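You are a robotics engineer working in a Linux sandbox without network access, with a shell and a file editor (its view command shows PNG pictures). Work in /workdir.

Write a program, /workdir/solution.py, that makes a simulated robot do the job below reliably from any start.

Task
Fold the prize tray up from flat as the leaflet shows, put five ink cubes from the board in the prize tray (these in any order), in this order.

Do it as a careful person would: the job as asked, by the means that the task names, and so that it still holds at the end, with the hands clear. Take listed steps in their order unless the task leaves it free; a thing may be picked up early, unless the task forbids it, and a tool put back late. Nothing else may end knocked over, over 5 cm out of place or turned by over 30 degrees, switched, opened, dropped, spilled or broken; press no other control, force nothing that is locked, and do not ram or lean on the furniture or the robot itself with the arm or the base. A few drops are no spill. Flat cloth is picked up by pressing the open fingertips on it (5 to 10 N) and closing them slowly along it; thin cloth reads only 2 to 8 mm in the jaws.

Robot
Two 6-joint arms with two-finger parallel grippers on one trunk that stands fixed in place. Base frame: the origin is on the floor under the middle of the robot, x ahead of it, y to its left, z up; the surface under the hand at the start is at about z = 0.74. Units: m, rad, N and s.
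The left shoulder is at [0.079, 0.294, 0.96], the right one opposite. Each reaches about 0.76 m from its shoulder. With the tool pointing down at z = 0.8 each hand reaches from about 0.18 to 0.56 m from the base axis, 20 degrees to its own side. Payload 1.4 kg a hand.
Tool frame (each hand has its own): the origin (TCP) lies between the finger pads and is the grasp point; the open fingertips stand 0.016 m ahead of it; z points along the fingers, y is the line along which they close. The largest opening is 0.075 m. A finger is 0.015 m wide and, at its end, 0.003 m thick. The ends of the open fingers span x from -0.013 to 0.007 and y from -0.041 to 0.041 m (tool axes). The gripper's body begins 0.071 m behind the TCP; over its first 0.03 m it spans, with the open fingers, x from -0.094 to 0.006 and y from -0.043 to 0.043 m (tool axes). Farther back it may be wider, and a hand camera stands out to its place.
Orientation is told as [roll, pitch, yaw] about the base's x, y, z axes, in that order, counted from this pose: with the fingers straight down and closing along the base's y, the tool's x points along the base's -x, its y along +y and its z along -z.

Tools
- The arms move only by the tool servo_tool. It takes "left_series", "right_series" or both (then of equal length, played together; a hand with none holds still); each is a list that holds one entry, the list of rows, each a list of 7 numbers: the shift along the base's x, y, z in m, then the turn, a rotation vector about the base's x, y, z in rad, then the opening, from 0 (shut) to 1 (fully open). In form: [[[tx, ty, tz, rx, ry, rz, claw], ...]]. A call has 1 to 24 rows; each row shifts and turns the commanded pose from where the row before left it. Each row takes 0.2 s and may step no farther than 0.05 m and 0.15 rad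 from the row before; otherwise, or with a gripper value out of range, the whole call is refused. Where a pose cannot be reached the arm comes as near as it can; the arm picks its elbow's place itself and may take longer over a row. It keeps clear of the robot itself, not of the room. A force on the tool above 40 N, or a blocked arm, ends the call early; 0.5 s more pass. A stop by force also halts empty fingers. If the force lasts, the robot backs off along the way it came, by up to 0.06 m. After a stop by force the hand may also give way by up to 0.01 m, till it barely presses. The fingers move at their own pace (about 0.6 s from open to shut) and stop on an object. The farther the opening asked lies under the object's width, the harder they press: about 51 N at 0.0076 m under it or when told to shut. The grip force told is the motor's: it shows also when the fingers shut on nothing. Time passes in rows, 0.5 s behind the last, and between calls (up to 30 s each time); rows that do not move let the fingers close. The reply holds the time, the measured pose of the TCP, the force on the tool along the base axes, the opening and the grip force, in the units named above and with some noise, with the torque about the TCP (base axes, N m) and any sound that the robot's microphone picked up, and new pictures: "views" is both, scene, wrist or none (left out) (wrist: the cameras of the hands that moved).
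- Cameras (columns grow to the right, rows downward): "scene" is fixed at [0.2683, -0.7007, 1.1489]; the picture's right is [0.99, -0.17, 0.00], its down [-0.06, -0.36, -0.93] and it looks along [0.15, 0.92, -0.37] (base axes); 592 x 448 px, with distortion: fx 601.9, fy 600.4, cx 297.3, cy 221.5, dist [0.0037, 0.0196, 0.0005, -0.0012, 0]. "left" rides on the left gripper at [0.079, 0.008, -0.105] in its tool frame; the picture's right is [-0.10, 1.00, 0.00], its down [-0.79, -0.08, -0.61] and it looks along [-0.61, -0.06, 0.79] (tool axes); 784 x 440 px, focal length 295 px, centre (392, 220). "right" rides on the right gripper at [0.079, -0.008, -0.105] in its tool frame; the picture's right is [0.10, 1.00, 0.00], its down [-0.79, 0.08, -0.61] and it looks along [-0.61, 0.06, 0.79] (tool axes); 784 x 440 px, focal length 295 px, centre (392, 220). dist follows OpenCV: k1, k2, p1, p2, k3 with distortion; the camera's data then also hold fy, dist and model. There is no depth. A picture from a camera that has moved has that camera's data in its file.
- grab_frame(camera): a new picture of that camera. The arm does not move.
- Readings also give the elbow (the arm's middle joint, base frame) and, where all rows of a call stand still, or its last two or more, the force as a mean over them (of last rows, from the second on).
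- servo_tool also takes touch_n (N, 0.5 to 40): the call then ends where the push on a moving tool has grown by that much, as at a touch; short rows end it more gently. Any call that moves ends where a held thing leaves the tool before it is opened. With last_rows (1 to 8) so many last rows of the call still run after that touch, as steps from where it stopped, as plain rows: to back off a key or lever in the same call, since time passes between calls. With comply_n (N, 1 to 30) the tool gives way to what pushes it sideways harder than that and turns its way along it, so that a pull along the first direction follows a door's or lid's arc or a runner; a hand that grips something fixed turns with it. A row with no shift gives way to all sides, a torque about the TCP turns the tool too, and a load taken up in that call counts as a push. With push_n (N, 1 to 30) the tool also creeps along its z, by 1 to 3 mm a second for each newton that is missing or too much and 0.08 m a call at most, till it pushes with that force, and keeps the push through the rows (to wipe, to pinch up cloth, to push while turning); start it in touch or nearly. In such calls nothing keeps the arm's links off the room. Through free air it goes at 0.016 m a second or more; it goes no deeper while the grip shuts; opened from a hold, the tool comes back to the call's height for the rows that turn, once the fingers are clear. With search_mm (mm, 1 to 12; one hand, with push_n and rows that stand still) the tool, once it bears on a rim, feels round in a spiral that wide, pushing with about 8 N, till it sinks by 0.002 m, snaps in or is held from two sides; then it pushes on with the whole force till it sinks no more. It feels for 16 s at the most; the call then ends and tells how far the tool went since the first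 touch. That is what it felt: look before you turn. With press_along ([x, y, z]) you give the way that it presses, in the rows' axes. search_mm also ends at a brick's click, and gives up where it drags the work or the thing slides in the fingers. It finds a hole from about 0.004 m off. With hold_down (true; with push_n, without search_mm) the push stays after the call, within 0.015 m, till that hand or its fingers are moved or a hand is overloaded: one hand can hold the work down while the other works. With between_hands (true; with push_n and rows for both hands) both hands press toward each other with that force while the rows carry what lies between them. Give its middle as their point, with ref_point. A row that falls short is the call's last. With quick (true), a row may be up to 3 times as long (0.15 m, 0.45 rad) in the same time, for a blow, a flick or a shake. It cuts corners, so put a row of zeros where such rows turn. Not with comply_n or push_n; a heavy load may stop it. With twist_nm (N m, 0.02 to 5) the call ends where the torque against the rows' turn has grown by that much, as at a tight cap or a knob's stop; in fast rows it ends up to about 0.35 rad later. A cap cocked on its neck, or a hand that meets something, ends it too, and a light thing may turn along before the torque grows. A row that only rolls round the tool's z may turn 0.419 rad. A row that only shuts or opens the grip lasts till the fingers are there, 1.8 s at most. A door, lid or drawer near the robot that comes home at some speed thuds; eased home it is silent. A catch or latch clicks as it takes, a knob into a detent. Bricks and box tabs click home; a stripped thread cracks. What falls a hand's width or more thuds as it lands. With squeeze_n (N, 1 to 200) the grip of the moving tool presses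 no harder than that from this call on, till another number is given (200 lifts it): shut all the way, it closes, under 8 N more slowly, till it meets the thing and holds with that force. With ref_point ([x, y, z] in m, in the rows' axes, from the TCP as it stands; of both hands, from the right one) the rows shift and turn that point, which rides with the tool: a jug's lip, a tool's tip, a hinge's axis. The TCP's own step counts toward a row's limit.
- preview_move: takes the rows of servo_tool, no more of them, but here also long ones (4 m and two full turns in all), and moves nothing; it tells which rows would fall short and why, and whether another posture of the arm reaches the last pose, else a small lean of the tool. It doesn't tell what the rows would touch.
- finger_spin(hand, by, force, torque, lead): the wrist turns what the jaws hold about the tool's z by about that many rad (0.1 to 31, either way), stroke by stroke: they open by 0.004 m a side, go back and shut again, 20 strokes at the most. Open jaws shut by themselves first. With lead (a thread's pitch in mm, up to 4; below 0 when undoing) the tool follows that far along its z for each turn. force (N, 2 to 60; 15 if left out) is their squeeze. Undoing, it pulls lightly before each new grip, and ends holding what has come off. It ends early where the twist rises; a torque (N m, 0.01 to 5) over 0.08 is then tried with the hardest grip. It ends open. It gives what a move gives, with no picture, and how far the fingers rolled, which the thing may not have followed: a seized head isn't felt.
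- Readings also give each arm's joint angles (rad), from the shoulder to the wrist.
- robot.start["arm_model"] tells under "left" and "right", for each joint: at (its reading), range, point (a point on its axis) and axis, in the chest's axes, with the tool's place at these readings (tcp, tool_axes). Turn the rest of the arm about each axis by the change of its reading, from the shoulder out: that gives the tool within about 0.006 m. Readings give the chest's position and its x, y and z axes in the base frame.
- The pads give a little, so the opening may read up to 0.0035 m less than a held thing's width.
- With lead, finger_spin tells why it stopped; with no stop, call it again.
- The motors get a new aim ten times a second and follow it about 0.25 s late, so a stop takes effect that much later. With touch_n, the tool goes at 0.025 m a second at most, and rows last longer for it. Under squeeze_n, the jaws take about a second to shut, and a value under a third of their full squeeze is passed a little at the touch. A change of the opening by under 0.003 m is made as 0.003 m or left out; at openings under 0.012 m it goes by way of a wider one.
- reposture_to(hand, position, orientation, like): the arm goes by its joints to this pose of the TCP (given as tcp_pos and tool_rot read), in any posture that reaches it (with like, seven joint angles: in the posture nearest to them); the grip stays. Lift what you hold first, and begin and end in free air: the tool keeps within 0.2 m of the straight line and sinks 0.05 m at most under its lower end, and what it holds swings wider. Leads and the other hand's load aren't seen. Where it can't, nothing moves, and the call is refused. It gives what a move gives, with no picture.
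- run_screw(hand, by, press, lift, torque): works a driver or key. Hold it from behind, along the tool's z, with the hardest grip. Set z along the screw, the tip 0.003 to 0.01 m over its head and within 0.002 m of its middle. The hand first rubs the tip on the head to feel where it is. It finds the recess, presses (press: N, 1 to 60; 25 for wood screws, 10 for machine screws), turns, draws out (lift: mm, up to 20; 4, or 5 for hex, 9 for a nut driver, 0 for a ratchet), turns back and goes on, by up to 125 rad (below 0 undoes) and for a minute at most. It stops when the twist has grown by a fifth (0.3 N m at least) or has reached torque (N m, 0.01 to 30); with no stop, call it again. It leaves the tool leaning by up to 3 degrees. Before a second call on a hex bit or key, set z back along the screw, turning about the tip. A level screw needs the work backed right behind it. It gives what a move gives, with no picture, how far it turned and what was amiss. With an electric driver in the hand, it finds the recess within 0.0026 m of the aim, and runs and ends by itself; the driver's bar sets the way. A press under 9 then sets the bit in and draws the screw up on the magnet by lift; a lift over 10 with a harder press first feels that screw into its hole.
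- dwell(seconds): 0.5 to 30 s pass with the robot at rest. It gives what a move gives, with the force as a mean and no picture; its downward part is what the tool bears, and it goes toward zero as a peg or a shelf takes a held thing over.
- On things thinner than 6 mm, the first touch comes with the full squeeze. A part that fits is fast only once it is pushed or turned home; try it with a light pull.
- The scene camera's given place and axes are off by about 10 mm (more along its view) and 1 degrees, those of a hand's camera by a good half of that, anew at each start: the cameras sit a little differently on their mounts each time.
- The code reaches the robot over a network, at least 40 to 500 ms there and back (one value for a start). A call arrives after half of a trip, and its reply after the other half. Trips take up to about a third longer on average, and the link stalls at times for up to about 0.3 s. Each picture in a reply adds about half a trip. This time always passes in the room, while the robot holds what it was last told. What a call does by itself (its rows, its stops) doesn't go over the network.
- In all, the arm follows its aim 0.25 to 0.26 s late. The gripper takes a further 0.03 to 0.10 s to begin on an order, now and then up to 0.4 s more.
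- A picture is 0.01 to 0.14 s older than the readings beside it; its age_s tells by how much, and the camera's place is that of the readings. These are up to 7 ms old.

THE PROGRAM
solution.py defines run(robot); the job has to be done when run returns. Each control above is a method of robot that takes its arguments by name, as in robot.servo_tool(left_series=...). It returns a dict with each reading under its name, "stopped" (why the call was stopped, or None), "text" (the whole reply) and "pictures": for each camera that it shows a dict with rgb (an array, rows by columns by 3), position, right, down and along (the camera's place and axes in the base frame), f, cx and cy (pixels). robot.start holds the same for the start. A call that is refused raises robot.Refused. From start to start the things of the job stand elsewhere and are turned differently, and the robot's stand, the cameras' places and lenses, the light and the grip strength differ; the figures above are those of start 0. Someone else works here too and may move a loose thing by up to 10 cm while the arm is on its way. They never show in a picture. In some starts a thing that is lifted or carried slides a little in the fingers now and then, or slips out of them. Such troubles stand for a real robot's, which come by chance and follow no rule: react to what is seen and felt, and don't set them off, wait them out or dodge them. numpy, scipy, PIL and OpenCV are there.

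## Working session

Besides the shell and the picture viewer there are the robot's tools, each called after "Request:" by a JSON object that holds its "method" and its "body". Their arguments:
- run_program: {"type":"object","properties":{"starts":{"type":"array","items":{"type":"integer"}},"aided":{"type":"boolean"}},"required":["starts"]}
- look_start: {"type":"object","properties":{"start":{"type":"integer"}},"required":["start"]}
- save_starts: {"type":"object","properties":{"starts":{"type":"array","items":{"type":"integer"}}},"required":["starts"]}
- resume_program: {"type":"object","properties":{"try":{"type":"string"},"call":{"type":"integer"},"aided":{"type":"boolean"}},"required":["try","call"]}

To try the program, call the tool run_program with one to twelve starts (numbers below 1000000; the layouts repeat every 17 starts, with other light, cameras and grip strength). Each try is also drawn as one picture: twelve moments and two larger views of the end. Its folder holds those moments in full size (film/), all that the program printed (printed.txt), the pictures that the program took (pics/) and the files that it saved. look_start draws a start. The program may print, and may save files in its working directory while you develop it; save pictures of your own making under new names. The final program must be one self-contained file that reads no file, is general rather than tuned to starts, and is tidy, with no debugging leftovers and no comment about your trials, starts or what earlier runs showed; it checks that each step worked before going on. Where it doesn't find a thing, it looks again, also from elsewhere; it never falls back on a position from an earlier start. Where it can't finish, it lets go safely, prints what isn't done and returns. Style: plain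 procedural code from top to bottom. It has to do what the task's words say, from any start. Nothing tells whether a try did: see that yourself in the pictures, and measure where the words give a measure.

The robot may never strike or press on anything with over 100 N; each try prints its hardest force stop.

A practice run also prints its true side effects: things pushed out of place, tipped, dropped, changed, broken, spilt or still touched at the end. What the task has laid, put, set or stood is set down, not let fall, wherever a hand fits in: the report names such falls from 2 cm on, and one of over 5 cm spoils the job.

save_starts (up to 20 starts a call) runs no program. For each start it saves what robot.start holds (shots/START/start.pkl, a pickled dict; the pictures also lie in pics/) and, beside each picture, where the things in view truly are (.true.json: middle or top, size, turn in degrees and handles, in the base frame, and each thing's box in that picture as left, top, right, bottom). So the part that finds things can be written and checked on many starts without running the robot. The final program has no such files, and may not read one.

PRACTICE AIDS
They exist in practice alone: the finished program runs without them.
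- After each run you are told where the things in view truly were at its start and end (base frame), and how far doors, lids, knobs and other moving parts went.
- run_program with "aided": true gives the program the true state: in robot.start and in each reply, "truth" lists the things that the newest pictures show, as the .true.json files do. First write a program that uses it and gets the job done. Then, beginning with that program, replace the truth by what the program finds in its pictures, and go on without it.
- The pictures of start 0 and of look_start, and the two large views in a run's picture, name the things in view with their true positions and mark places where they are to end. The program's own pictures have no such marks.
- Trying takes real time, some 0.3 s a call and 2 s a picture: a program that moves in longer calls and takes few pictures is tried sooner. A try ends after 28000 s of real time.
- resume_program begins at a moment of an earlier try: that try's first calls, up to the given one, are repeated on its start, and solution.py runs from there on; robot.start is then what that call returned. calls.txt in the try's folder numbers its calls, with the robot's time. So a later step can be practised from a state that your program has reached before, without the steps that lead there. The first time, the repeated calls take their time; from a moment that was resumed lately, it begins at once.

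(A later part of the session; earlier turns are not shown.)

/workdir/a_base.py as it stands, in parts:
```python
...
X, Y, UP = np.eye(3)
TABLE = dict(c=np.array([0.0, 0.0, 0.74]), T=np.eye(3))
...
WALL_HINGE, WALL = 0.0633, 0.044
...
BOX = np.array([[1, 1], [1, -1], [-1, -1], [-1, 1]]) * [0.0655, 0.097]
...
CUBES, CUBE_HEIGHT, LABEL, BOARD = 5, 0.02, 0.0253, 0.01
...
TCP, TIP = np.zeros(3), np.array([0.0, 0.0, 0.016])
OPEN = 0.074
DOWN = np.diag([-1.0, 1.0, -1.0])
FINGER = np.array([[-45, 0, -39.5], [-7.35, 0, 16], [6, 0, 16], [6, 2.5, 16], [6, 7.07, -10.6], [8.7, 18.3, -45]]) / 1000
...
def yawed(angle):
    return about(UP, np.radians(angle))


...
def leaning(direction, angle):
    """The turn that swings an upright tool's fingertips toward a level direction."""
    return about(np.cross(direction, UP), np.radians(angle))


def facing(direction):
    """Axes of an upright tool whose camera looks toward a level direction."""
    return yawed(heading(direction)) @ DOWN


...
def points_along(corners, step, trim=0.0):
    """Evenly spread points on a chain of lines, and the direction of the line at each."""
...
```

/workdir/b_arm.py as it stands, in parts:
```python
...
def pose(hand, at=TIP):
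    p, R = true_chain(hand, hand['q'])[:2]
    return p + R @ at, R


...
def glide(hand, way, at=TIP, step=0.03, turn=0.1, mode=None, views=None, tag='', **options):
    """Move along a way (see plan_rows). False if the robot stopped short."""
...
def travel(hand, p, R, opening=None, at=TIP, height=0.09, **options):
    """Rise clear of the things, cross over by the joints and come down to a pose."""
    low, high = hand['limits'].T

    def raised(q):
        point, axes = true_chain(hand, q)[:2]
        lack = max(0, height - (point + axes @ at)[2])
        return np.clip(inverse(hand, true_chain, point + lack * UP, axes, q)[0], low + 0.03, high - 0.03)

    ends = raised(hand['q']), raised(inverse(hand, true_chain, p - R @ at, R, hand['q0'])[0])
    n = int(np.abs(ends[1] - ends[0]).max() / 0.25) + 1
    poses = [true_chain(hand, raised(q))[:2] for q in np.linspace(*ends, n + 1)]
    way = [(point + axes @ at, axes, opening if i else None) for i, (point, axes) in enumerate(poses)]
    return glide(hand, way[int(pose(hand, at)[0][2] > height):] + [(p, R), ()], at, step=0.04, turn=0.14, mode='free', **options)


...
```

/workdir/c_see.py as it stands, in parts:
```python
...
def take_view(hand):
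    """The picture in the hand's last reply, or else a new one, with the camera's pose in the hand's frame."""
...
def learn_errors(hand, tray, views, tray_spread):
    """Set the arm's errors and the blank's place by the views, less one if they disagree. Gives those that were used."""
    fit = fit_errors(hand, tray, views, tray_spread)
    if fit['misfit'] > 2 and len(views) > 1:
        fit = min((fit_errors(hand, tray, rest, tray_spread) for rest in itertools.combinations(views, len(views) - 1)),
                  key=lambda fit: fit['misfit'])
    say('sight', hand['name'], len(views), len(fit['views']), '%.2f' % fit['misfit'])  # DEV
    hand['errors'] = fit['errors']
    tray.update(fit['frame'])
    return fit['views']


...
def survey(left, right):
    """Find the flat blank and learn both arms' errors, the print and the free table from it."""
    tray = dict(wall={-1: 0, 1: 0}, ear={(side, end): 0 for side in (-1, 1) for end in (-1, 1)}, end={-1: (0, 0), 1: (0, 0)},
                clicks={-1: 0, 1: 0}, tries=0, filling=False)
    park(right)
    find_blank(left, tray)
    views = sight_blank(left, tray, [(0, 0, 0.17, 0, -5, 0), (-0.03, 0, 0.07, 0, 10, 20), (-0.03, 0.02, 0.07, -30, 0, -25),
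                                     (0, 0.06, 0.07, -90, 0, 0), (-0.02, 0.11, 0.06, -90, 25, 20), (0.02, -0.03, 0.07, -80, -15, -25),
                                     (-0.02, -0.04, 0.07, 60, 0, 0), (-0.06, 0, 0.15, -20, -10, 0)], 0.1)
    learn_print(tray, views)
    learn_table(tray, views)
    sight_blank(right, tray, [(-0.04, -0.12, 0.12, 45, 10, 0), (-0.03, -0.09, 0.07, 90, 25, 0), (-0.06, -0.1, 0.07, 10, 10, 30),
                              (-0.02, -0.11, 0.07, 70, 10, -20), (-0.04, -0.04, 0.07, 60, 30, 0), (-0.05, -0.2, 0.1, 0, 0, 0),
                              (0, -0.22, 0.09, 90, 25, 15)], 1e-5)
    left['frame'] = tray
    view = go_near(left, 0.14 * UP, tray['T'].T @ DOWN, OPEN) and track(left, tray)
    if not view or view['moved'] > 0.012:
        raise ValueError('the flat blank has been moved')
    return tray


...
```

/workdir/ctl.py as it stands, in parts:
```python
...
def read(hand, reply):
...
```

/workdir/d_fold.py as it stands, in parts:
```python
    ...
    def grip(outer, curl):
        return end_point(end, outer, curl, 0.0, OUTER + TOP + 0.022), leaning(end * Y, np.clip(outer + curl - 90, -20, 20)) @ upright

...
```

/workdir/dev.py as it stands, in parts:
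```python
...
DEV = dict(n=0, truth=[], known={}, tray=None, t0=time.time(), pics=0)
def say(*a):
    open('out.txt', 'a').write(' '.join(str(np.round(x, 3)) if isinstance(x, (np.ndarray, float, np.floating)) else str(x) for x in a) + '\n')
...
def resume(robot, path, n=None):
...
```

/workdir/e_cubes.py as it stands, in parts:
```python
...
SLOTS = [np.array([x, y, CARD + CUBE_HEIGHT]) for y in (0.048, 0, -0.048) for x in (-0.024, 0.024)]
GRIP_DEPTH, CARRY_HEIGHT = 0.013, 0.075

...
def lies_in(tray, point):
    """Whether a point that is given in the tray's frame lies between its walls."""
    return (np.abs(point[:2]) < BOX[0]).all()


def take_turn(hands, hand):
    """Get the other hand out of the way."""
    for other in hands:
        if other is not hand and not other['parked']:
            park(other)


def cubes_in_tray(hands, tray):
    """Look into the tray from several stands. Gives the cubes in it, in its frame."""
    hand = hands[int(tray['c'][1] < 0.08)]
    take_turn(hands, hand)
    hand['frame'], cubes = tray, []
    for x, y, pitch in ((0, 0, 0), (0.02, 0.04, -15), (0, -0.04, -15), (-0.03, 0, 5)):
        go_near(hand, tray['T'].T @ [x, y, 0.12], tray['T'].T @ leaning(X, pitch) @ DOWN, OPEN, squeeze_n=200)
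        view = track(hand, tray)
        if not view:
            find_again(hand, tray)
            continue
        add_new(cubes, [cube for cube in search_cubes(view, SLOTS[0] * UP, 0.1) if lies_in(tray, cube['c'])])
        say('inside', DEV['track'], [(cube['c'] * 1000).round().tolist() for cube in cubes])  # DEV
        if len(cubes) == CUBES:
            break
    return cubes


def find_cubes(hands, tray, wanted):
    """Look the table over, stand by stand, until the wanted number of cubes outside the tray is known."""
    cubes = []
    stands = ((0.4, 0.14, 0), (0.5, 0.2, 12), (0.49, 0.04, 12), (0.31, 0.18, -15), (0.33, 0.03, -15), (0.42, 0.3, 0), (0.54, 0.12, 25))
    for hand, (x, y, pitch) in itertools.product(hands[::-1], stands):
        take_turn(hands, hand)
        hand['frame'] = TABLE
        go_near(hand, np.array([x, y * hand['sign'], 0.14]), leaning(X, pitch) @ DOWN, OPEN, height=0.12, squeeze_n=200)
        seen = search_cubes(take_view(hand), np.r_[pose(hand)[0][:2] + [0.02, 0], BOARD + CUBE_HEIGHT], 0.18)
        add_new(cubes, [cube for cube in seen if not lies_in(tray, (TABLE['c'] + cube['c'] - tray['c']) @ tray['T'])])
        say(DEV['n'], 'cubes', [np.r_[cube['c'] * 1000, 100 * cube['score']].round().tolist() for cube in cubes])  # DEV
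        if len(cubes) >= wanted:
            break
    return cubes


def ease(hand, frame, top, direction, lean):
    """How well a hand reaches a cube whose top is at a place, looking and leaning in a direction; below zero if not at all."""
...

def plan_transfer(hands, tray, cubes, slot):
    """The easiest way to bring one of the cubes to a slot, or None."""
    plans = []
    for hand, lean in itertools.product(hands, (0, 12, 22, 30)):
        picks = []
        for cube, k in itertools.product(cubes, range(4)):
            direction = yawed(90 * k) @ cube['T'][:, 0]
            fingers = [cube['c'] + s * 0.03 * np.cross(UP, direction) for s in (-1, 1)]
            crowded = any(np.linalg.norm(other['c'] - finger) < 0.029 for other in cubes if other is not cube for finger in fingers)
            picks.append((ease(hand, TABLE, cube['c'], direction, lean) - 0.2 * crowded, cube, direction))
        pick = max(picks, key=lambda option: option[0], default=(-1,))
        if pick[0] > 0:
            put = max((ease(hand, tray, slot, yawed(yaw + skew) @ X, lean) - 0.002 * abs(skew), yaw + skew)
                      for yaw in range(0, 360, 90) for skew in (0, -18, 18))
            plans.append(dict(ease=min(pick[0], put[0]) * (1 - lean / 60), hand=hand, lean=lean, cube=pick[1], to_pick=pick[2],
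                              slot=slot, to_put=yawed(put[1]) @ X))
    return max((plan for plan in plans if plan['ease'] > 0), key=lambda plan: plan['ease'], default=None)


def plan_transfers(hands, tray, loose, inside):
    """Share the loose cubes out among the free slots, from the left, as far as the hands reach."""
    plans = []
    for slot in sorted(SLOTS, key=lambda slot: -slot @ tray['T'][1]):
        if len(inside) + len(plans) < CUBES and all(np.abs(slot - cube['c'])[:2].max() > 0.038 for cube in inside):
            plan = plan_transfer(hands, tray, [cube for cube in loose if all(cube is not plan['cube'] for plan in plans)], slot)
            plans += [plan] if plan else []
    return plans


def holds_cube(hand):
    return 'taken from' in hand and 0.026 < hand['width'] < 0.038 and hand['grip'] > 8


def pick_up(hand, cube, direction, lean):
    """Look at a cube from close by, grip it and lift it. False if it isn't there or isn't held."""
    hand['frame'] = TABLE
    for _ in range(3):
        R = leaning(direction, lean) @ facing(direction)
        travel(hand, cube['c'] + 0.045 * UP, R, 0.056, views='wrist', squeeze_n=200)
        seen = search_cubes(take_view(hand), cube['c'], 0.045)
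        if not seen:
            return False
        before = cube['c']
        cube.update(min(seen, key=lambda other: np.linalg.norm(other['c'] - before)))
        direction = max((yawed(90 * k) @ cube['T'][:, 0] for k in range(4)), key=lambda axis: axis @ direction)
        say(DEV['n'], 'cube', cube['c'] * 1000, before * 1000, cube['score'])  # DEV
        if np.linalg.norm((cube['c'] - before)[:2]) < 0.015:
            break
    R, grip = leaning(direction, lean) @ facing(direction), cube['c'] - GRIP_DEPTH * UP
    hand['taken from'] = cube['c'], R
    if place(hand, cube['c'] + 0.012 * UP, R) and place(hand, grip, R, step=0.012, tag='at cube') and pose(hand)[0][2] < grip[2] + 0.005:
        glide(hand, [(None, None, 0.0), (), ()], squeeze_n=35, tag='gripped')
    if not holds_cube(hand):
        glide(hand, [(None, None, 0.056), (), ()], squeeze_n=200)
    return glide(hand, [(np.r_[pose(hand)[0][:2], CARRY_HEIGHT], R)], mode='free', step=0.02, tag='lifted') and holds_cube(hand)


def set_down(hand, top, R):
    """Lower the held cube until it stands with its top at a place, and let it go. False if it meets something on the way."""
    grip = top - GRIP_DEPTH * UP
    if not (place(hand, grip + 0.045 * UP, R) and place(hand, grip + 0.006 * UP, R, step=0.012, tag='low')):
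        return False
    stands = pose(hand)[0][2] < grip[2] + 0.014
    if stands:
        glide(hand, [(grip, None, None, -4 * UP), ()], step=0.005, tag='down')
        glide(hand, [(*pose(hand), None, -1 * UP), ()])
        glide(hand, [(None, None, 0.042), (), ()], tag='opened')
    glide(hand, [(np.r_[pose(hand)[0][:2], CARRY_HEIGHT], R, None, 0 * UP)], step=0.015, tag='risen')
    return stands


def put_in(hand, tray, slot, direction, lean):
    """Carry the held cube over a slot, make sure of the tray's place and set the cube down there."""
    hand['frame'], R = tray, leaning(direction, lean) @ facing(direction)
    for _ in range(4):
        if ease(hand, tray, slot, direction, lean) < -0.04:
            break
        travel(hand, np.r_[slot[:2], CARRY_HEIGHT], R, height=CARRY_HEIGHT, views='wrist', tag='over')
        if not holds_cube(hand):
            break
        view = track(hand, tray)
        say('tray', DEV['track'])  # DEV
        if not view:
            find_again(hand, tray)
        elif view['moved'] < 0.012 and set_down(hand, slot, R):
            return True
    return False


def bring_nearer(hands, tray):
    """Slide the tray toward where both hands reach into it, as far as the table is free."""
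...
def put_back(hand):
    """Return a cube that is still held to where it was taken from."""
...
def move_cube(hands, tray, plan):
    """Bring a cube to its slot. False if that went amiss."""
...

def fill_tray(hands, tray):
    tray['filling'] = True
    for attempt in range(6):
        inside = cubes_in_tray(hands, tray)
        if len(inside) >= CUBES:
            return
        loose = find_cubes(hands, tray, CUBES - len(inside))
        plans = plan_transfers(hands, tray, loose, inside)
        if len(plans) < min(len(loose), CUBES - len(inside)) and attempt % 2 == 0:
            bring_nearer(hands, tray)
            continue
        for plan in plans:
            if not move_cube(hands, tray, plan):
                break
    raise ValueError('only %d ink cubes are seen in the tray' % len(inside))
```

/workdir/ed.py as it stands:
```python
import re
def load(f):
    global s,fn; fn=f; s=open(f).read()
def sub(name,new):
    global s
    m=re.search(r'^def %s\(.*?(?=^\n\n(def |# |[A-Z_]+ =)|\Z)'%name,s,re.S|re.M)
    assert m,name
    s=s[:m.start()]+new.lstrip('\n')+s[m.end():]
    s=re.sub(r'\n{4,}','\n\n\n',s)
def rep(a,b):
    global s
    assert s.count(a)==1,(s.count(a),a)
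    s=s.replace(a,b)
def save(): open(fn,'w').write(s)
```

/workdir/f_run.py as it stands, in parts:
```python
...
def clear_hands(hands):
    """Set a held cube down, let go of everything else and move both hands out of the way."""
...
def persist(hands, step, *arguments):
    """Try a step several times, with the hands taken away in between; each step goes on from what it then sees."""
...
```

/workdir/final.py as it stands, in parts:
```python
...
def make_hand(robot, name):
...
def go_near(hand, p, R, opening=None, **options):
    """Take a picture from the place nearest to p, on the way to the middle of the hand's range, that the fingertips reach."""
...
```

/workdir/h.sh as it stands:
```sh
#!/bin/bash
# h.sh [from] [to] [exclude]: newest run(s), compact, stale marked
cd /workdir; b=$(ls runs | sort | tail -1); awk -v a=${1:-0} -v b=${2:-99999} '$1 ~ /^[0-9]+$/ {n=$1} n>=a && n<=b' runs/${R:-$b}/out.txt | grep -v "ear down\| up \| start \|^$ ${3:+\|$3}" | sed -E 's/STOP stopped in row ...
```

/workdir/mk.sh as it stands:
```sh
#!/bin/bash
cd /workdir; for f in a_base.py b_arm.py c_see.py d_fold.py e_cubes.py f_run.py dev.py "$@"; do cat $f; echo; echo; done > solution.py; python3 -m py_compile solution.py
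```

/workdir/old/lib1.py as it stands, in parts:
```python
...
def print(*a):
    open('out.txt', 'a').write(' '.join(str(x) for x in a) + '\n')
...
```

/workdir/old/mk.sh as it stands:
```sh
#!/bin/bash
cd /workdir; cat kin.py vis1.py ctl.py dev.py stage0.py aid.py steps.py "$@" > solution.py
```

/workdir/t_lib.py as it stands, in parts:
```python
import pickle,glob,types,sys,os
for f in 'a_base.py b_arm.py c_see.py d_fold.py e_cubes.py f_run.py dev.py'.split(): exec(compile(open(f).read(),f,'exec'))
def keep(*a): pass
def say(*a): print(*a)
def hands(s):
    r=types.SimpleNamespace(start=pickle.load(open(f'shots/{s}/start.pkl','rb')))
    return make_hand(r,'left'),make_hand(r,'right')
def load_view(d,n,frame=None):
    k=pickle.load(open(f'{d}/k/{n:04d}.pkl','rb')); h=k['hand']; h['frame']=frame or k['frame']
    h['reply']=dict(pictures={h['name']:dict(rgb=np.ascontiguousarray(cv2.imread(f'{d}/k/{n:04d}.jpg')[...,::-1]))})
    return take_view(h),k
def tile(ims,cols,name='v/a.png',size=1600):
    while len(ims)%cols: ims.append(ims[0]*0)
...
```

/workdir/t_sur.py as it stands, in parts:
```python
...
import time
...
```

```bash
cd /workdir && python3 - <<'EOF'
exec(open('ed.py').read())
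load('c_see.py')
rep("if fit['misfit'] > 2 and len(views) > 1:","if fit['misfit'] > 1.5 and len(views) > 1:")
save()
load('b_arm.py')
rep('''    return glide(hand, way[int(pose(hand, at)[0][2] > height):] + [(p, R), ()], at, step=0.04, turn=0.14, mode='free', **options)''',
'''    rest = [()] * (3 if 'views' in options else 1)
    return glide(hand, way[int(pose(hand, at)[0][2] > height):] + [(p, R)] + rest, at, step=0.04, turn=0.14, mode='free', **options)''')
save()
EOF
python3 t_sur.py 070_start58 062_start41; R=070_start52 ./h.sh 332 680 "ear swept\|LIFT\|== " | head -120
```

```text
062_start41 1>1 0.01 n187 | 2>2 0.40 n128 | 3>3 0.37 n117 | 4>4 0.48 n131 | 5>5 0.58 n166 | - | 6>6 0.78 n147 | 7>7 0.85 n181
062_start41 1>1 0.06 n171 | 2>2 0.61 n177 | 3>2 0.61 n184 | 3>2 0.61 n185 | 3>3 0.87 n159 | 4>4 0.96 n186 0.2s
070_start58 1>1 0.01 n182 | 2>2 0.52 n120 | 3>3 0.52 n104 | 4>4 0.84 n126 | 5>5 0.87 n162 | - | 6>6 1.17 n142 | 7>7 1.16 n175
070_start58 1>1 0.05 n164 | 2>2 0.65 n177 | 3>3 1.42 n177 | 4>3 1.37 n178 | 4>3 0.70 n156 | 4>4 0.74 n144 0.2s
332 hold 26 r at -0,-67,1 e -0,-1,-1 F -2,-2,18 w0.0 | bw:82 fw:82 
STATE held1_332 call 332 real 796 cpu 43
389 near 25 e 1,3,-1 F 1,4,25 w33.6 | lbe:78 lfe:78 liw:69 lwt:8 
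390 top 0 e 1,-0,-0 F 0,3,25 w23.9 | lbe:78 lfe:78 liw:82 lwt:10 
391 top 9 e 1,-2,-0 F 2,7,23 w21.6 | lbe:80 lfe:78 liw:57 lwt:59 
392 top 15 e 1,-3,-1 F 4,5,20 w16.2 | lbe:89 lfe:78 lwt:124 
400 gripped e -1,-0,1 F -2,-1,-0 w1.3 | lbe:78 lfe:78 liw:24 lwt:64 
401 raised 30 e -1,1,-3 F -1,1,-3 w1.3 | lbe:78 lfe:78 liw:21 low:25 lwt:56 
402 raised 55 e -2,4,-3 F -0,0,-4 w1.3 | lbe:81 lfe:80 liw:13 low:49 lwt:44 
403 raised 70 e -3,1,0 F -5,3,-2 w1.3 | lbe:85 lfe:84 liw:7 low:69 lwt:32 
404 raised 80 e -0,1,2 F -6,3,-2 w1.3 | t1 lbe:87 lfe:87 liw:3 low:79 lwt:28 
405 raised 45 e 2,0,2 F 1,-1,-0 w1.3 | lbe:80 lfe:78 liw:15 low:49 lwt:46 
406 away e 4,-4,1 F 1,0,-2 w50.0 | bw:81 fw:79 lbe:80? lfe:78? liw:17 low:49? lwt:49 
STATE tuck1_409 call 409 real 989 cpu 49
412 tuck 42 28 38 e -0,2,-2 F 5,3,-1 w40.1 | lbe:80 lfe:79 liw:27 low:52 lwt:72 
413 tuck 24 29 38 e 0,-1,1 F 3,1,-0 w40.1 | lbe:84 lfe:89 liw:29 low:62 lwt:73 
414 tuck 13 34 38 e 0,0,-1 F 4,4,-0 w37.2 | lbe:85 lfe:87 liw:29 low:69 lwt:68 
415 tuck 9 36 38 e 0,1,-1 F 3,2,-1 w34.2 | lbe:86 lfe:89 liw:28 low:74 lwt:65 
416 tuck 11 34 22 e 1,1,4 F 4,1,4 w31.5 | lbe:87 lfe:93 liw:45 low:78 lwt:56 
417 tuck 11 32 10 e 1,1,0 F 1,-0,6 w26.0 | lbe:89 lfe:89 liw:72 low:84 lwt:60 
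418 tuck 6 30 0 e -3,5,-10 F -2,-2,2 w20.4 | lbe:89 lfe:89 liw:71 low:89 lwt:93 
419 tuck 4 26 0 e -3,2,-4 F 3,-1,-2 w17.4 | lbe:89 lfe:89 liw:67 low:89 lwt:93 
420 tuck 3 20 0 e -2,2,1 F 3,-1,2 w13.7 | lbe:90 lfe:90 liw:73 low:89 lwt:91 
421 shut 13 e -3,-0,1 F 5,-0,2 w13.4 | lbe:90 lfe:90 liw:74 low:89 lwt:91 
422 shut 32 e -3,-0,2 F 1,2,2 w10.5 | lbe:91 lfe:91 liw:91 low:91 lwt:79 
423 slid e -3,0,6 F 1,1,21 w10.7 | lbe:90 lfe:90 liw:91 low:90 lwt:78 
424 slid e -3,0,11 F -1,2,25 w10.7 | lbe:90 lfe:90 liw:91 low:90 lwt:78 
429 shut 14 e -1,1,6 F -1,-0,2 w8.4 | lbe:90 lfe:90 liw:83 low:91 lwt:83 
430 shut 32 e -2,1,6 F 1,0,3 w8.2 | lbe:92 lfe:92 liw:86 low:91 lwt:81 
431 slid e -2,1,10 F -2,1,21 w8.0 | lbe:92 lfe:92 liw:87 low:91 lwt:80 
432 slid e -2,1,17 F -1,1,25 w8.0 | lbe:92 lfe:92 liw:88 low:91 lwt:80 
437 shut 17 e -1,1,5 F -1,1,5 w8.8 | lbe:92 lfe:92 liw:81 low:91 lwt:84 
438 shut 32 e -1,1,5 F -1,1,6 w8.4 | lbe:92 lfe:92 liw:84 low:91 lwt:83 
439 slid e -4,1,8 F 0,1,29 w8.2 | lbe:92 lfe:92 liw:86 low:91 lwt:82 
440 slid e -6,1,12 F -0,1,30 w8.2 | lbe:92 lfe:92 liw:86 low:91 lwt:81 
443 away e -2,1,-8 F -1,0,-2 w33.0 | lbe:84 lfe:82 liw:51 low:52 lwt:62 
STATE tuck1_446 call 446 real 1053 cpu 50
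450 tuck 42 28 38 e 1,0,-1 F 4,2,-2 w39.9 | lbe:84 lfe:82 liw:51 low:52 lwt:62 
451 tuck 24 29 38 e 0,-0,0 F 4,3,-1 w39.9 | lbe:84 lfe:82 liw:51 low:52 lwt:62 
452 tuck 13 34 38 e 0,1,1 F 5,3,-2 w37.0 | lbe:86 lfe:86 liw:50 low:68 lwt:60 
453 tuck 9 36 38 e 1,1,0 F 5,4,-1 w34.0 | lbe:88 lfe:87 liw:50 low:76 lwt:59 
454 tuck 11 34 22 e 1,3,-0 F 4,0,3 w31.3 | lbe:87 lfe:87 liw:58 low:71 lwt:58 
455 tuck 11 32 10 e 1,1,6 F -0,0,6 w26.9 | lbe:90 lfe:90 liw:98 low:76 lwt:24 
456 tuck 6 30 0 e 1,5,-7 F 1,-0,2 w21.0 | lbe:89 lfe:89 liw:95 low:88 lwt:67 
457 tuck 4 26 0 e -5,4,-8 F 4,-2,-1 w17.0 | lbe:90 lfe:89 liw:91 low:89 lwt:76 
458 tuck 3 20 0 e -3,2,-1 F 2,-1,-1 w13.9 | lbe:90 lfe:89 liw:93 low:89 lwt:76 
459 shut 13 e -3,2,-0 F -4,2,0 w6.1 | lbe:90 lfe:90 liw:107 low:90 lwt:74 
460 slid e -4,2,2 F 0,-0,21 w6.3 heard: click, click | lOK 
463 away e 1,-0,-5 F -2,-0,-2 w31.3 | lOK 
467 unloaded r at -0,-63,5 e 4,6,3 F 1,1,3 w0.0 | bw:87 fw:87 lOK 
468 released r at -6,-71,28 e -5,-9,-7 F -1,-1,-2 w0.0 | bw:87 fw:87 lOK 
469 released r at -8,-76,77 e 1,3,1 F -1,0,-3 w0.0 | fw:87 lOK 
STATE end1 call 470 real 1098 cpu 51
-- settle [0.39 0.1 0.74] 0.017 -179.454
476 wall gripped e 0,-2,-1 F -0,-0,2 w1.3 H1 | bw:87 fw:87 lOK 
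477 carried 21 e 60,-63,1 F 6,-5,-1 w1.3 H0 | bw:87 fw:87 lOK 
478 carried 21 e -0,-1,-2 F 3,-5,2 w1.3 H1 | bw:88 fw:87 lOK 
479 let go e 3,-0,0 F -0,-0,-3 w30.2 H1 | bw:88 fw:87 lOK 
486 hold 26 r at 1,54,1 e 1,-1,-1 F -0,0,18 w0.0 | bw:88 fw:87 lbe:90 lfe:90 liw:90 low:89 lwt:90 
STATE held-1_486 call 486 real 1140 cpu 53
627 near 22 e 0,-2,-0 F -2,-4,23 w30.2 | lbe:90 lfe:90 liw:88 low:89 lwt:91 rbe:80? rfe:76 riw:72 rwt:7 
628 top 0 e 0,0,0 F -2,-2,18 w21.2 | lbe:90 lfe:90? liw:88 low:89 lwt:91 rbe:80 rfe:76 riw:84 rwt:8 
629 top 9 e 1,2,-0 F -0,-7,18 w19.1 | lbe:90 lfe:90? liw:88 low:89 lwt:91 rbe:80 rfe:76 riw:64 rwt:52 
630 top 15 e 1,3,-1 F 0,-6,18 w14.1 | lbe:90 lfe:90? liw:88 low:89 lwt:91 rbe:80 rfe:82 riw:11 rwt:114 
638 gripped e -2,-0,-1 F 4,-1,0 w1.3 | lbe:90 lfe:90 liw:88 low:89 lwt:91 rbe:80? rfe:76 riw:32 rwt:60 
639 raised 30 e 2,-2,-3 F 3,-3,-0 w1.3 | lbe:90 lfe:90 liw:88 low:89 lwt:91 rbe:80? rfe:78 riw:26 row:25 rwt:51 
640 raised 55 e 2,0,1 F -0,-1,-2 w1.3 | lbe:90 lfe:90 liw:88 low:89 lwt:91 rbe:80? rfe:86 riw:15 row:57 rwt:33 
641 raised 70 e 1,-1,-0 F 5,-3,-3 w1.3 | lbe:90 lfe:90 liw:88 low:89 lwt:91 rbe:80? rfe:87 riw:11 row:70 rwt:27 
642 raised 80 e 0,-2,-1 F 5,-4,-2 w1.3 | lbe:90 lfe:90 liw:88 low:89 lwt:91 rbe:80? rfe:88 riw:7 row:80 rwt:24 
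643 raised 45 e -1,1,3 F -5,2,-2 w1.3 | lbe:90 lfe:90 liw:88 low:89 lwt:91 rbe:80? rfe:85 riw:20 row:51 rwt:38 
644 away e -1,3,3 F -4,1,-0 w50.2 | bw:88 fw:87 lbe:90 lfe:90 liw:88 low:89 lwt:91 rbe:80? rfe:85? riw:24 row:51? rwt:44 
STATE tuck-1_647 call 647 real 1520 cpu 66
651 tuck 42 28 38 e -1,2,-1 F -4,-2,-1 w39.9 | lbe:90 lfe:90 liw:88 low:89 lwt:91 rbe:86 rfe:82? riw:37 row:53 rwt:66 
652 tuck 24 29 38 e 0,-0,-1 F -2,-2,-1 w39.9 | lbe:90 lfe:90? liw:88 low:89 lwt:91 rbe:86 rfe:85 riw:41 row:53 rwt:70 
653 tuck 13 34 38 e 0,-2,-1 F -4,-3,-1 w37.0 | lbe:90 lfe:90? liw:88 low:89 lwt:91 rbe:88 rfe:87 riw:38 row:67 rwt:61 
654 tuck 9 36 38 e 0,-1,-0 F 1,-3,-2 w34.0 | lbe:90 lfe:90? liw:88 low:89 lwt:91 rbe:88 rfe:88 riw:36 row:76 rwt:58 
655 tuck 11 34 22 e 0,-4,1 F -1,0,2 w31.1 | lbe:90 lfe:90? liw:88 low:89 lwt:91 rbe:88 rfe:88 riw:46 row:68 rwt:69 
656 tuck 11 32 10 e 0,0,4 F 4,-1,9 w27.1 | lbe:90 lfe:90? liw:88 low:89 lwt:91 rbe:89 rfe:99 riw:83 row:77 rwt:39 
657 tuck 6 30 0 e -0,-4,-9 F 0,1,3 w21.0 | lbe:90 lfe:90? liw:88 low:89 lwt:91 rbe:90 rfe:90 riw:89 row:88 rwt:74 
658 tuck 4 26 0 e 2,-4,-8 F -4,2,-2 w18.1 | lbe:90 lfe:90? liw:88 low:89 lwt:91 rbe:90 rfe:90 riw:85 row:89 rwt:81 
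659 tuck 3 20 0 e 1,-1,-1 F 1,1,-2 w12.6 | lbe:90 lfe:90? liw:88 low:89 lwt:91 rbe:90 rfe:90 riw:86 row:89 rwt:82 
660 shut 13 e 2,-2,-1 F 5,-2,0 w6.7 | lbe:90 lfe:90? liw:88 low:89 lwt:91 rbe:90 rfe:90 riw:107 row:90 rwt:72 
661 slid e 2,-3,2 F -1,-0,19 w6.3 heard: click, click | lbe:90 lfe:90? liw:88 low:89 lwt:91 rOK 
664 away e -3,0,-4 F 0,-0,-2 w31.3 | bw:89 lbe:90 lfe:90 liw:88 low:89 lwt:91 rOK 
668 unloaded r at 0,50,4 e -3,-5,2 F -1,-1,3 w0.0 | bw:89 fw:91 lbe:90 lfe:90 liw:88 low:89 lwt:91 rOK 
669 released r at 7,56,27 e 7,7,-8 F 1,0,-2 w0.0 | bw:89 fw:91 lbe:90 lfe:90 liw:88 low:89 lwt:91 rOK 
670 released r at 11,63,74 e -0,-1,-0 F 0,1,-2 w0.0 | bw:89 lbe:90 lfe:90 liw:88 low:89 lwt:91 rOK 
STATE end2 call 671 real 1565 cpu 67
inside p0.75 0.75 [ 1. -0.] -0.2 []
inside p0.79 0.79 [-2. -1.] 0.2 []
inside p0.73 0.73 [2. 1.] -0.3 []
676 cubes [[378.0, -221.0, 31.0, 67.0], [387.0, -145.0, 30.0, 65.0], [457.0, -231.0, 30.0, 45.0], [466.0, -155.0, 30.0, 30.0]]
677 cubes [[378.0, -221.0, 31.0, 67.0], [387.0, -145.0, 30.0, 65.0], [457.0, -231.0, 30.0, 45.0], [466.0, -155.0, 30.0, 30.0], [542.0, -205.0, 32.0, 3
plan left 0.196 22 [ 0.387 -0.145 0.03 ] -93.882 [-0.024 -0.048 0.022] 1.277
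679 cube [ 388.684 -141.779 27.233] [ 387.289 -145.002 29.941] 0.593
```

```bash
cd /workdir && cat > x10.py <<'EOF'
def run(robot):
    hands = left, right = make_hand(robot, 'left'), make_hand(robot, 'right')
    tray = survey(left, right)
    DEV['cubes'] = True
    cubes = find_cubes(hands, tray, 5)
    hand = right
    take_turn(hands, hand)
    spots = []
    for i, cube in enumerate(sorted(cubes, key=lambda c: -c['c'][1])):
        best = max(((ease(hand, TABLE, cube['c'], yawed(90 * k) @ cube['T'][:, 0], lean) * (1 - lean / 60), lean, k) for lean in (0, 12, 22, 30) for k in range(4)))
        if best[0] <= 0 or not pick_up(hand, cube, yawed(90 * best[2]) @ cube['T'][:, 0], best[1]):
            continue
        p, R = pose(hand)
        g = np.array([0.31 + 0.035 * i, 0.16 - 0.025 * i, CARRY_HEIGHT])
        mid = p + (g - p) * 0.75
        try:
            glide(hand, [(mid,), (p + (g - p) * 0.87, None, 0.036), (g, None, 0.04), (), ()], step=0.04, tag='drop', views='wrist')
        except ValueError as e:
            say(e); put_back(hand); continue
        take_view(hand)
    for x, y in ((0.36, 0.1), (0.42, 0.05), (0.36, 0.0)):
        go_near(hand, np.array([x, y, 0.1]), DOWN, OPEN, tag='look'); take_view(hand)
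EOF
./mk.sh x10.py
```

```text
(no output)
```

Request:
{"method": "run_program", "body": {"starts": [1,4,9], "aided": true}}

```text
start 1: the program ran to its end; ended at 223 s after 102 calls; force stops 0; side effects: none; picture: runs/071_start1/film.png
truly, at the start (base frame, m): prize tray middle [0.468, 0.128, 0.741], turned -110.0 degrees; ink cube middle [0.38, -0.225, 0.76], turned -102.0 degrees; prize tray inside top [0.471, 0.126, 0.742], turned -110.0 degrees; ink cube middle [0.469, -0.158, 0.76], turned -101.0 degrees; ink cube middle [0.39, -0.147, 0.76], turned -94.0 degrees; ink cube middle [0.544, -0.207, 0.76], turned -93.0 degrees; ink cube middle [0.459, -0.235, 0.76], turned -95.0 degrees; prize tray right front ear middle [0.347, 0.042, 0.741], turned to 0.0 degrees (shut 90.0, open 0.0); prize tray front wall middle [0.387, 0.157, 0.741], turned to 0.0 degrees (shut 90.0, open 0.0); prize tray right outer wall middle [0.428, 0.017, 0.741], turned to 0.0 degrees (shut 90.0, open 0.0); prize tray right wall top middle [0.419, -0.006, 0.741], turned to 0.0 degrees (shut 90.0, open 0.0); prize tray right inner wall middle [0.411, -0.029, 0.741], turned to 0.0 degrees (shut 90.0, open 0.0); prize tray right back ear middle [0.506, -0.015, 0.741], turned to 0.0 degrees (shut 90.0, open 0.0); prize tray left front ear middle [0.43, 0.27, 0.741], turned to 0.0 degrees (shut 90.0, open 0.0); prize tray back wall middle [0.548, 0.099, 0.741], turned to 0.0 degrees (shut 90.0, open 0.0); prize tray left outer wall middle [0.508, 0.239, 0.741], turned to 0.0 degrees (shut 90.0, open 0.0)
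truly, at the end (base frame, m): prize tray middle [0.468, 0.128, 0.741], turned -110.0 degrees; ink cube middle [0.388, -0.149, 0.76], turned -94.0 degrees; prize tray inside top [0.471, 0.126, 0.742], turned -110.0 degrees; ink cube middle [0.467, -0.156, 0.76], turned -101.0 degrees; ink cube middle [0.539, -0.207, 0.76], turned -93.0 degrees; ink cube middle [0.377, -0.226, 0.76], turned -101.0 degrees; ink cube middle [0.456, -0.237, 0.76], turned -95.0 degrees; prize tray right front ear middle [0.347, 0.042, 0.741], turned to 0.0 degrees (shut 90.0, open 0.0); prize tray right inner wall middle [0.411, -0.029, 0.741], turned to 0.0 degrees (shut 90.0, open 0.0); prize tray right wall top middle [0.419, -0.006, 0.741], turned to 0.0 degrees (shut 90.0, open 0.0); prize tray right outer wall middle [0.428, 0.017, 0.741], turned to 0.0 degrees (shut 90.0, open 0.0); prize tray right back ear middle [0.506, -0.015, 0.741], turned to 0.0 degrees (shut 90.0, open 0.0); prize tray front wall middle [0.387, 0.157, 0.741], turned to 0.0 degrees (shut 90.0, open 0.0); prize tray back wall middle [0.548, 0.099, 0.741], turned to 0.0 degrees (shut 90.0, open 0.0); board middle [0.464, -0.196, 0.745], turned -97.0 degrees; prize tray left front ear middle [0.43, 0.27, 0.741], turned to 0.0 degrees (shut 90.0, open 0.0)
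truly, parts that move: prize tray right front ear turns from 90 (shut) to 0 (open) degrees: 0 at the start, 0 to 0 on the way, 0 at the end; prize tray front wall turns from 90 (shut) to 0 (open) degrees: 0 at the start, 0 to 0 on the way, 0 at the end; prize tray right outer wall turns from 90 (shut) to 0 (open) degrees: 0 at the start, 0 to 0 on the way, 0 at the end; prize tray right wall top turns from 90 (shut) to 0 (open) degrees: 0 at the start, 0 to 0 on the way, 0 at the end; prize tray right inner wall turns from 90 (shut) to 0 (open) degrees: 0 at the start, 0 to 0 on the way, 0 at the end; prize tray right back ear turns from 90 (shut) to 0 (open) degrees: 0 at the start, 0 to 0 on the way, 0 at the end; prize tray left front ear turns from 90 (shut) to 0 (open) degrees: 0 at the start, 0 to 0 on the way, 0 at the end; prize tray back wall turns from 90 (shut) to 0 (open) degrees: 0 at the start, 0 to 0 on the way, 0 at the end

start 4: the program ran to its end; ended at 210 s after 98 calls; force stops 0; side effects: none; picture: runs/071_start4/film.png
truly, at the start (base frame, m): prize tray middle [0.336, 0.088, 0.741], turned -87.0 degrees; ink cube middle [0.404, -0.165, 0.76], turned -91.0 degrees; prize tray inside top [0.34, 0.088, 0.742], turned -87.0 degrees; ink cube middle [0.486, -0.2, 0.76], turned -83.0 degrees; ink cube middle [0.324, -0.169, 0.76], turned -84.0 degrees; ink cube middle [0.328, -0.247, 0.76], turned -92.0 degrees; ink cube middle [0.408, -0.243, 0.76], turned -85.0 degrees; board middle [0.406, -0.204, 0.745], turned -87.0 degrees; prize tray front wall middle [0.25, 0.083, 0.741], turned to 0.0 degrees (shut 90.0, open 0.0); prize tray back wall middle [0.421, 0.093, 0.741], turned to 0.0 degrees (shut 90.0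, open 0.0); prize tray right outer wall middle [0.343, -0.03, 0.741], turned to 0.0 degrees (shut 90.0, open 0.0); prize tray left outer wall middle [0.329, 0.206, 0.741], turned to 0.0 degrees (shut 90.0, open 0.0); prize tray right front ear middle [0.259, -0.038, 0.741], turned to 0.0 degrees (shut 90.0, open 0.0); prize tray right wall top middle [0.344, -0.054, 0.741], turned to 0.0 degrees (shut 90.0, open 0.0); prize tray left front ear middle [0.245, 0.204, 0.741], turned to 0.0 degrees (shut 90.0, open 0.0); prize tray right back ear middle [0.427, -0.028, 0.741], turned to 0.0 degrees (shut 90.0, open 0.0)
truly, at the end (base frame, m): prize tray middle [0.336, 0.088, 0.741], turned -87.0 degrees; ink cube middle [0.4, -0.168, 0.76], turned -92.0 degrees; prize tray inside top [0.34, 0.088, 0.742], turned -87.0 degrees; ink cube middle [0.32, -0.171, 0.76], turned -85.0 degrees; ink cube middle [0.481, -0.203, 0.76], turned -84.0 degrees; ink cube middle [0.406, -0.245, 0.76], turned -86.0 degrees; ink cube middle [0.324, -0.249, 0.76], turned -93.0 degrees; prize tray right outer wall middle [0.343, -0.03, 0.741], turned to 0.0 degrees (shut 90.0, open 0.0); prize tray right wall top middle [0.344, -0.054, 0.741], turned to 0.0 degrees (shut 90.0, open 0.0); prize tray right inner wall middle [0.345, -0.078, 0.741], turned to 0.0 degrees (shut 90.0, open 0.0); prize tray right back ear middle [0.427, -0.028, 0.741], turned to 0.0 degrees (shut 90.0, open 0.0); prize tray right front ear middle [0.259, -0.038, 0.741], turned to 0.0 degrees (shut 90.0, open 0.0); prize tray back wall middle [0.421, 0.093, 0.741], turned to 0.0 degrees (shut 90.0, open 0.0); prize tray front wall middle [0.25, 0.083, 0.741], turned to 0.0 degrees (shut 90.0, open 0.0); prize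 tray left outer wall middle [0.329, 0.206, 0.741], turned to 0.0 degrees (shut 90.0, open 0.0); board middle [0.406, -0.204, 0.745], turned -87.0 degrees
truly, parts that move: prize tray front wall turns from 90 (shut) to 0 (open) degrees: 0 at the start, 0 to 0 on the way, 0 at the end; prize tray back wall turns from 90 (shut) to 0 (open) degrees: 0 at the start, 0 to 0 on the way, 0 at the end; prize tray right outer wall turns from 90 (shut) to 0 (open) degrees: 0 at the start, 0 to 0 on the way, 0 at the end; prize tray left outer wall turns from 90 (shut) to 0 (open) degrees: 0 at the start, 0 to 0 on the way, 0 at the end; prize tray right front ear turns from 90 (shut) to 0 (open) degrees: 0 at the start, 0 to 0 on the way, 0 at the end; prize tray right wall top turns from 90 (shut) to 0 (open) degrees: 0 at the start, 0 to 0 on the way, 0 at the end; prize tray left front ear turns from 90 (shut) to 0 (open) degrees: 0 at the start, 0 to 0 on the way, 0 at the end; prize tray right back ear turns from 90 (shut) to 0 (open) degrees: 0 at the start, 0 to 0 on the way, 0 at the end

start 9: the program ran to its end; ended at 189 s after 73 calls; force stops 0; side effects: pz ink0 was dropped, not set down; ink cube was let fall 6 cm into its place; picture: runs/071_start9/film.png
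truly, at the start (base frame, m): prize tray middle [0.386, 0.108, 0.741], turned -119.0 degrees; ink cube middle [0.306, -0.131, 0.76], turned 102.0 degrees; prize tray inside top [0.39, 0.106, 0.742], turned -119.0 degrees; ink cube middle [0.38, -0.082, 0.76], turned 100.0 degrees; ink cube middle [0.39, -0.159, 0.76], turned 94.0 degrees; ink cube middle [0.47, -0.148, 0.76], turned 101.0 degrees; ink cube middle [0.459, -0.071, 0.76], turned 93.0 degrees; board middle [0.385, -0.12, 0.745], turned 98.0 degrees; prize tray right front ear middle [0.253, 0.044, 0.741], turned to 0.0 degrees (shut 90.0, open 0.0); prize tray right outer wall middle [0.328, 0.005, 0.741], turned to 0.0 degrees (shut 90.0, open 0.0); prize tray front wall middle [0.312, 0.15, 0.741], turned to 0.0 degrees (shut 90.0, open 0.0); prize tray right wall top middle [0.316, -0.016, 0.741], turned to 0.0 degrees (shut 90.0, open 0.0); prize tray right back ear middle [0.4, -0.039, 0.741], turned to -0.0 degrees (shut 90.0, open 0.0); prize tray right inner wall middle [0.305, -0.037, 0.741], turned to 0.0 degrees (shut 90.0, open 0.0); leaf-stamped t-shirt middle [0.448, -0.356, 0.77], its own corners (two of the hem, then the upper outer ends) [[0.467, -0.308, 0.742], [0.462, -0.373, 0.741], [0.465, -0.44, 0.741], [0.409, -0.294, 0.741]], the middle of its top edge [0.437, -0.409, 0.767], 21% lying open; prize tray back wall middle [0.461, 0.066, 0.741], turned to 0.0 degrees (shut 90.0, open 0.0)
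truly, at the end (base frame, m): prize tray middle [0.386, 0.108, 0.741], turned -119.0 degrees; ink cube middle [0.425, -0.084, 0.76], turned 89.0 degrees; prize tray inside top [0.39, 0.106, 0.742], turned -119.0 degrees; ink cube middle [0.302, -0.132, 0.76], turned 102.0 degrees; ink cube middle [0.434, 0.034, 0.752], turned 100.0 degrees; ink cube middle [0.387, -0.16, 0.76], turned 94.0 degrees; ink cube middle [0.38, -0.082, 0.76], turned 100.0 degrees; prize tray right outer wall middle [0.328, 0.005, 0.741], turned to 0.0 degrees (shut 90.0, open 0.0); prize tray right back ear middle [0.4, -0.039, 0.741], turned to -0.0 degrees (shut 90.0, open 0.0); prize tray right wall top middle [0.316, -0.016, 0.741], turned to -0.0 degrees (shut 90.0, open 0.0); prize tray right inner wall middle [0.305, -0.037, 0.741], turned to 0.0 degrees (shut 90.0, open 0.0); prize tray back wall middle [0.461, 0.066, 0.741], turned to 0.0 degrees (shut 90.0, open 0.0); board middle [0.385, -0.12, 0.745], turned 98.0 degrees; prize tray right front ear middle [0.253, 0.044, 0.741], turned to 0.0 degrees (shut 90.0, open 0.0); prize tray front wall middle [0.312, 0.15, 0.741], turned to 0.0 degrees (shut 90.0, open 0.0); prize tray left front ear middle [0.372, 0.255, 0.741], turned to -0.0 degrees (shut 90.0, open 0.0)
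truly, parts that move: prize tray right front ear turns from 90 (shut) to 0 (open) degrees: 0 at the start, 0 to 0 on the way, 0 at the end; prize tray right outer wall turns from 90 (shut) to 0 (open) degrees: 0 at the start, 0 to 0 on the way, 0 at the end; prize tray front wall turns from 90 (shut) to 0 (open) degrees: 0 at the start, 0 to 0 on the way, 0 at the end; prize tray right wall top turns from 90 (shut) to 0 (open) degrees: 0 at the start, 0 to 0 on the way, -0 at the end; prize tray right back ear turns from 90 (shut) to 0 (open) degrees: -0 at the start, -0 to -0 on the way, -0 at the end; prize tray right inner wall turns from 90 (shut) to 0 (open) degrees: 0 at the start, 0 to 0 on the way, 0 at the end; prize tray back wall turns from 90 (shut) to 0 (open) degrees: 0 at the start, 0 to 0 on the way, 0 at the end; prize tray left outer wall turns from 90 (shut) to 0 (open) degrees: 0 at the start, 0 to 0 on the way, -0 at the end
```

```bash
cd /workdir && python3 - <<'EOF'
exec(open('ed.py').read())
load('e_cubes.py')
rep("GRIP_DEPTH, CARRY_HEIGHT = 0.013, 0.075","GRIP_DEPTH, GRIP_OPENING, CARRY_HEIGHT = 0.013, 0.05, 0.075")
sub('lies_in','''
def depth_in(points):
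    """How far points that are given in the tray's frame lie inside its walls; below zero outside."""
    return (BOX[0] - np.abs(points[..., :2])).min(-1)


def to_tray(tray, points):
    return (TABLE['c'] + points - tray['c']) @ tray['T']


def to_table(tray, cube):
    return dict(c=tray['c'] + tray['T'] @ cube['c'] - TABLE['c'], T=tray['T'] @ cube['T'])
''')
rep("if lies_in(tray, cube['c'])])","if depth_in(cube['c']) > 0])")
rep("if not lies_in(tray, (TABLE['c'] + cube['c'] - tray['c']) @ tray['T'])])","if depth_in(to_tray(tray, cube['c'])) < 0])")
sub('plan_transfer','''
def hindrance(tray, cube, others, direction, lean):
    """How much the tray's walls and other cubes are in the way of the open fingers at a cube."""
    R = leaning(direction, lean) @ facing(direction)
    finger = points_along(FINGER, 0.004)[0] + GRIP_OPENING / 2 * Y - TIP
    points = cube['c'] - GRIP_DEPTH * UP + np.vstack([finger, finger * [1, -1, 1]]) @ R.T
    depths = depth_in(to_tray(tray, points[points[:, 2] < WALL + 0.003]))
    at_wall = depths.min(initial=1) < 0.004 and depths.max(initial=-1) > -0.002
    tips = [cube['c'] + s * 0.028 * R[:, 1] for s in (-1, 1)]
    return at_wall + 0.2 * any(np.linalg.norm(other['c'] - tip) < 0.028 for other in others if other is not cube for tip in tips)


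def plan_transfer(hands, tray, cubes, others, slot):
    """The easiest way to bring one of the cubes to a slot, or None."""
    plans = []
    for hand, lean in itertools.product(hands, (0, 12, 22, 30)):
        picks = []
        for cube, k in itertools.product(cubes, range(4)):
            direction = yawed(90 * k) @ cube['T'][:, 0]
            picks.append((ease(hand, TABLE, cube['c'], direction, lean) - hindrance(tray, cube, cubes + others, direction, lean), cube, direction))
        pick = max(picks, key=lambda option: option[0], default=(-1,))
        if pick[0] > 0:
            put = max((ease(hand, tray, slot, yawed(yaw + skew) @ X, lean) - 0.002 * abs(skew), yaw + skew)
                      for yaw in range(0, 360, 90) for skew in (0, -18, 18))
            plans.append(dict(ease=min(pick[0], put[0]) * (1 - lean / 60), hand=hand, lean=lean, cube=pick[1], to_pick=pick[2],
                              slot=slot, to_put=yawed(put[1]) @ X))
    return max((plan for plan in plans if plan['ease'] > 0), key=lambda plan: plan['ease'], default=None)
''')
rep('''            plan = plan_transfer(hands, tray, [cube for cube in loose if all(cube is not plan['cube'] for plan in plans)], slot)
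''','''            left_over = [cube for cube in loose if all(cube is not plan['cube'] for plan in plans)]
            plan = plan_transfer(hands, tray, left_over, [to_table(tray, cube) for cube in inside], slot)
''')
s=s.replace("R, 0.056, views","R, GRIP_OPENING, views").replace("(None, None, 0.056)","(None, None, GRIP_OPENING)")
rep("stands = pose(hand)[0][2] < grip[2] + 0.014","stands = holds_cube(hand) and pose(hand)[0][2] < grip[2] + 0.014")
rep('''        elif view['moved'] < 0.012 and set_down(hand, slot, R):
            return True''','''        elif view['moved'] < 0.012 and set_down(hand, slot, R):
            tray['filled'].append(slot)
            return True''')
sub('fill_tray','''
def reseat(hands, tray, inside):
    """If more cubes lie in the tray than were set down there, one has fallen in: take it up and set it down. True if so."""
    filled = tray['filled']
    if len(inside) <= len(filled):
        return False
    *others, fallen = sorted(inside, key=lambda cube: min((np.linalg.norm(cube['c'] - slot) for slot in filled), default=0))
    say('reseat', fallen['c'])  # DEV
    if not any(move_cube(hands, tray, plan) for plan in plan_transfers(hands, tray, [to_table(tray, fallen)], others)):
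        filled.append(fallen['c'])
    return True


def fill_tray(hands, tray):
    tray['filling'] = True
    for attempt in range(7):
        inside = cubes_in_tray(hands, tray)
        if reseat(hands, tray, inside):
            continue
        if len(inside) >= CUBES:
            return
        loose = find_cubes(hands, tray, CUBES - len(inside))
        if not loose:
            break
        plans = plan_transfers(hands, tray, loose, inside)
        if len(plans) < min(len(loose), CUBES - len(inside)) and attempt % 2 == 0:
            bring_nearer(hands, tray)
            continue
        for plan in plans:
            if not move_cube(hands, tray, plan):
                break
    raise ValueError('only %d ink cubes are seen in the tray' % len(inside))
''')
save()
load('c_see.py')
rep("tries=0, filling=False)","tries=0, filling=False, filled=[])")
save()
EOF
cat > x11.py <<'EOF'
_set_down = set_down
DROPS = {2: (0.012, 0.01), 5: (0.0, -0.045)}
def set_down(hand, top, R):
    DEV['sets'] = DEV.get('sets', 0) + 1
    if DEV['sets'] in DROPS and hand['frame'] is not TABLE:
        glide(hand, [(np.r_[DROPS[DEV['sets']], CARRY_HEIGHT],), (None, None, 0.04), (), (), (None, None, 0.0), (), ()], tag='TESTDROP')
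    return _set_down(hand, top, R)
def run(robot):
    left, right, tray = resume(robot, '/workdir/runs/070_start52/end2.pkl')
    tray.update(filling=False, filled=[]); DEV['cubes'] = True
    hands = left, right
    right['parked'] = True
    try:
        persist(hands, fill_tray, hands, tray)
        say('DONE', DEV['n'])
    except ValueError as e:
        print(e)
    clear_hands(hands)
EOF
./mk.sh x11.py
```

```text
(no output)
```

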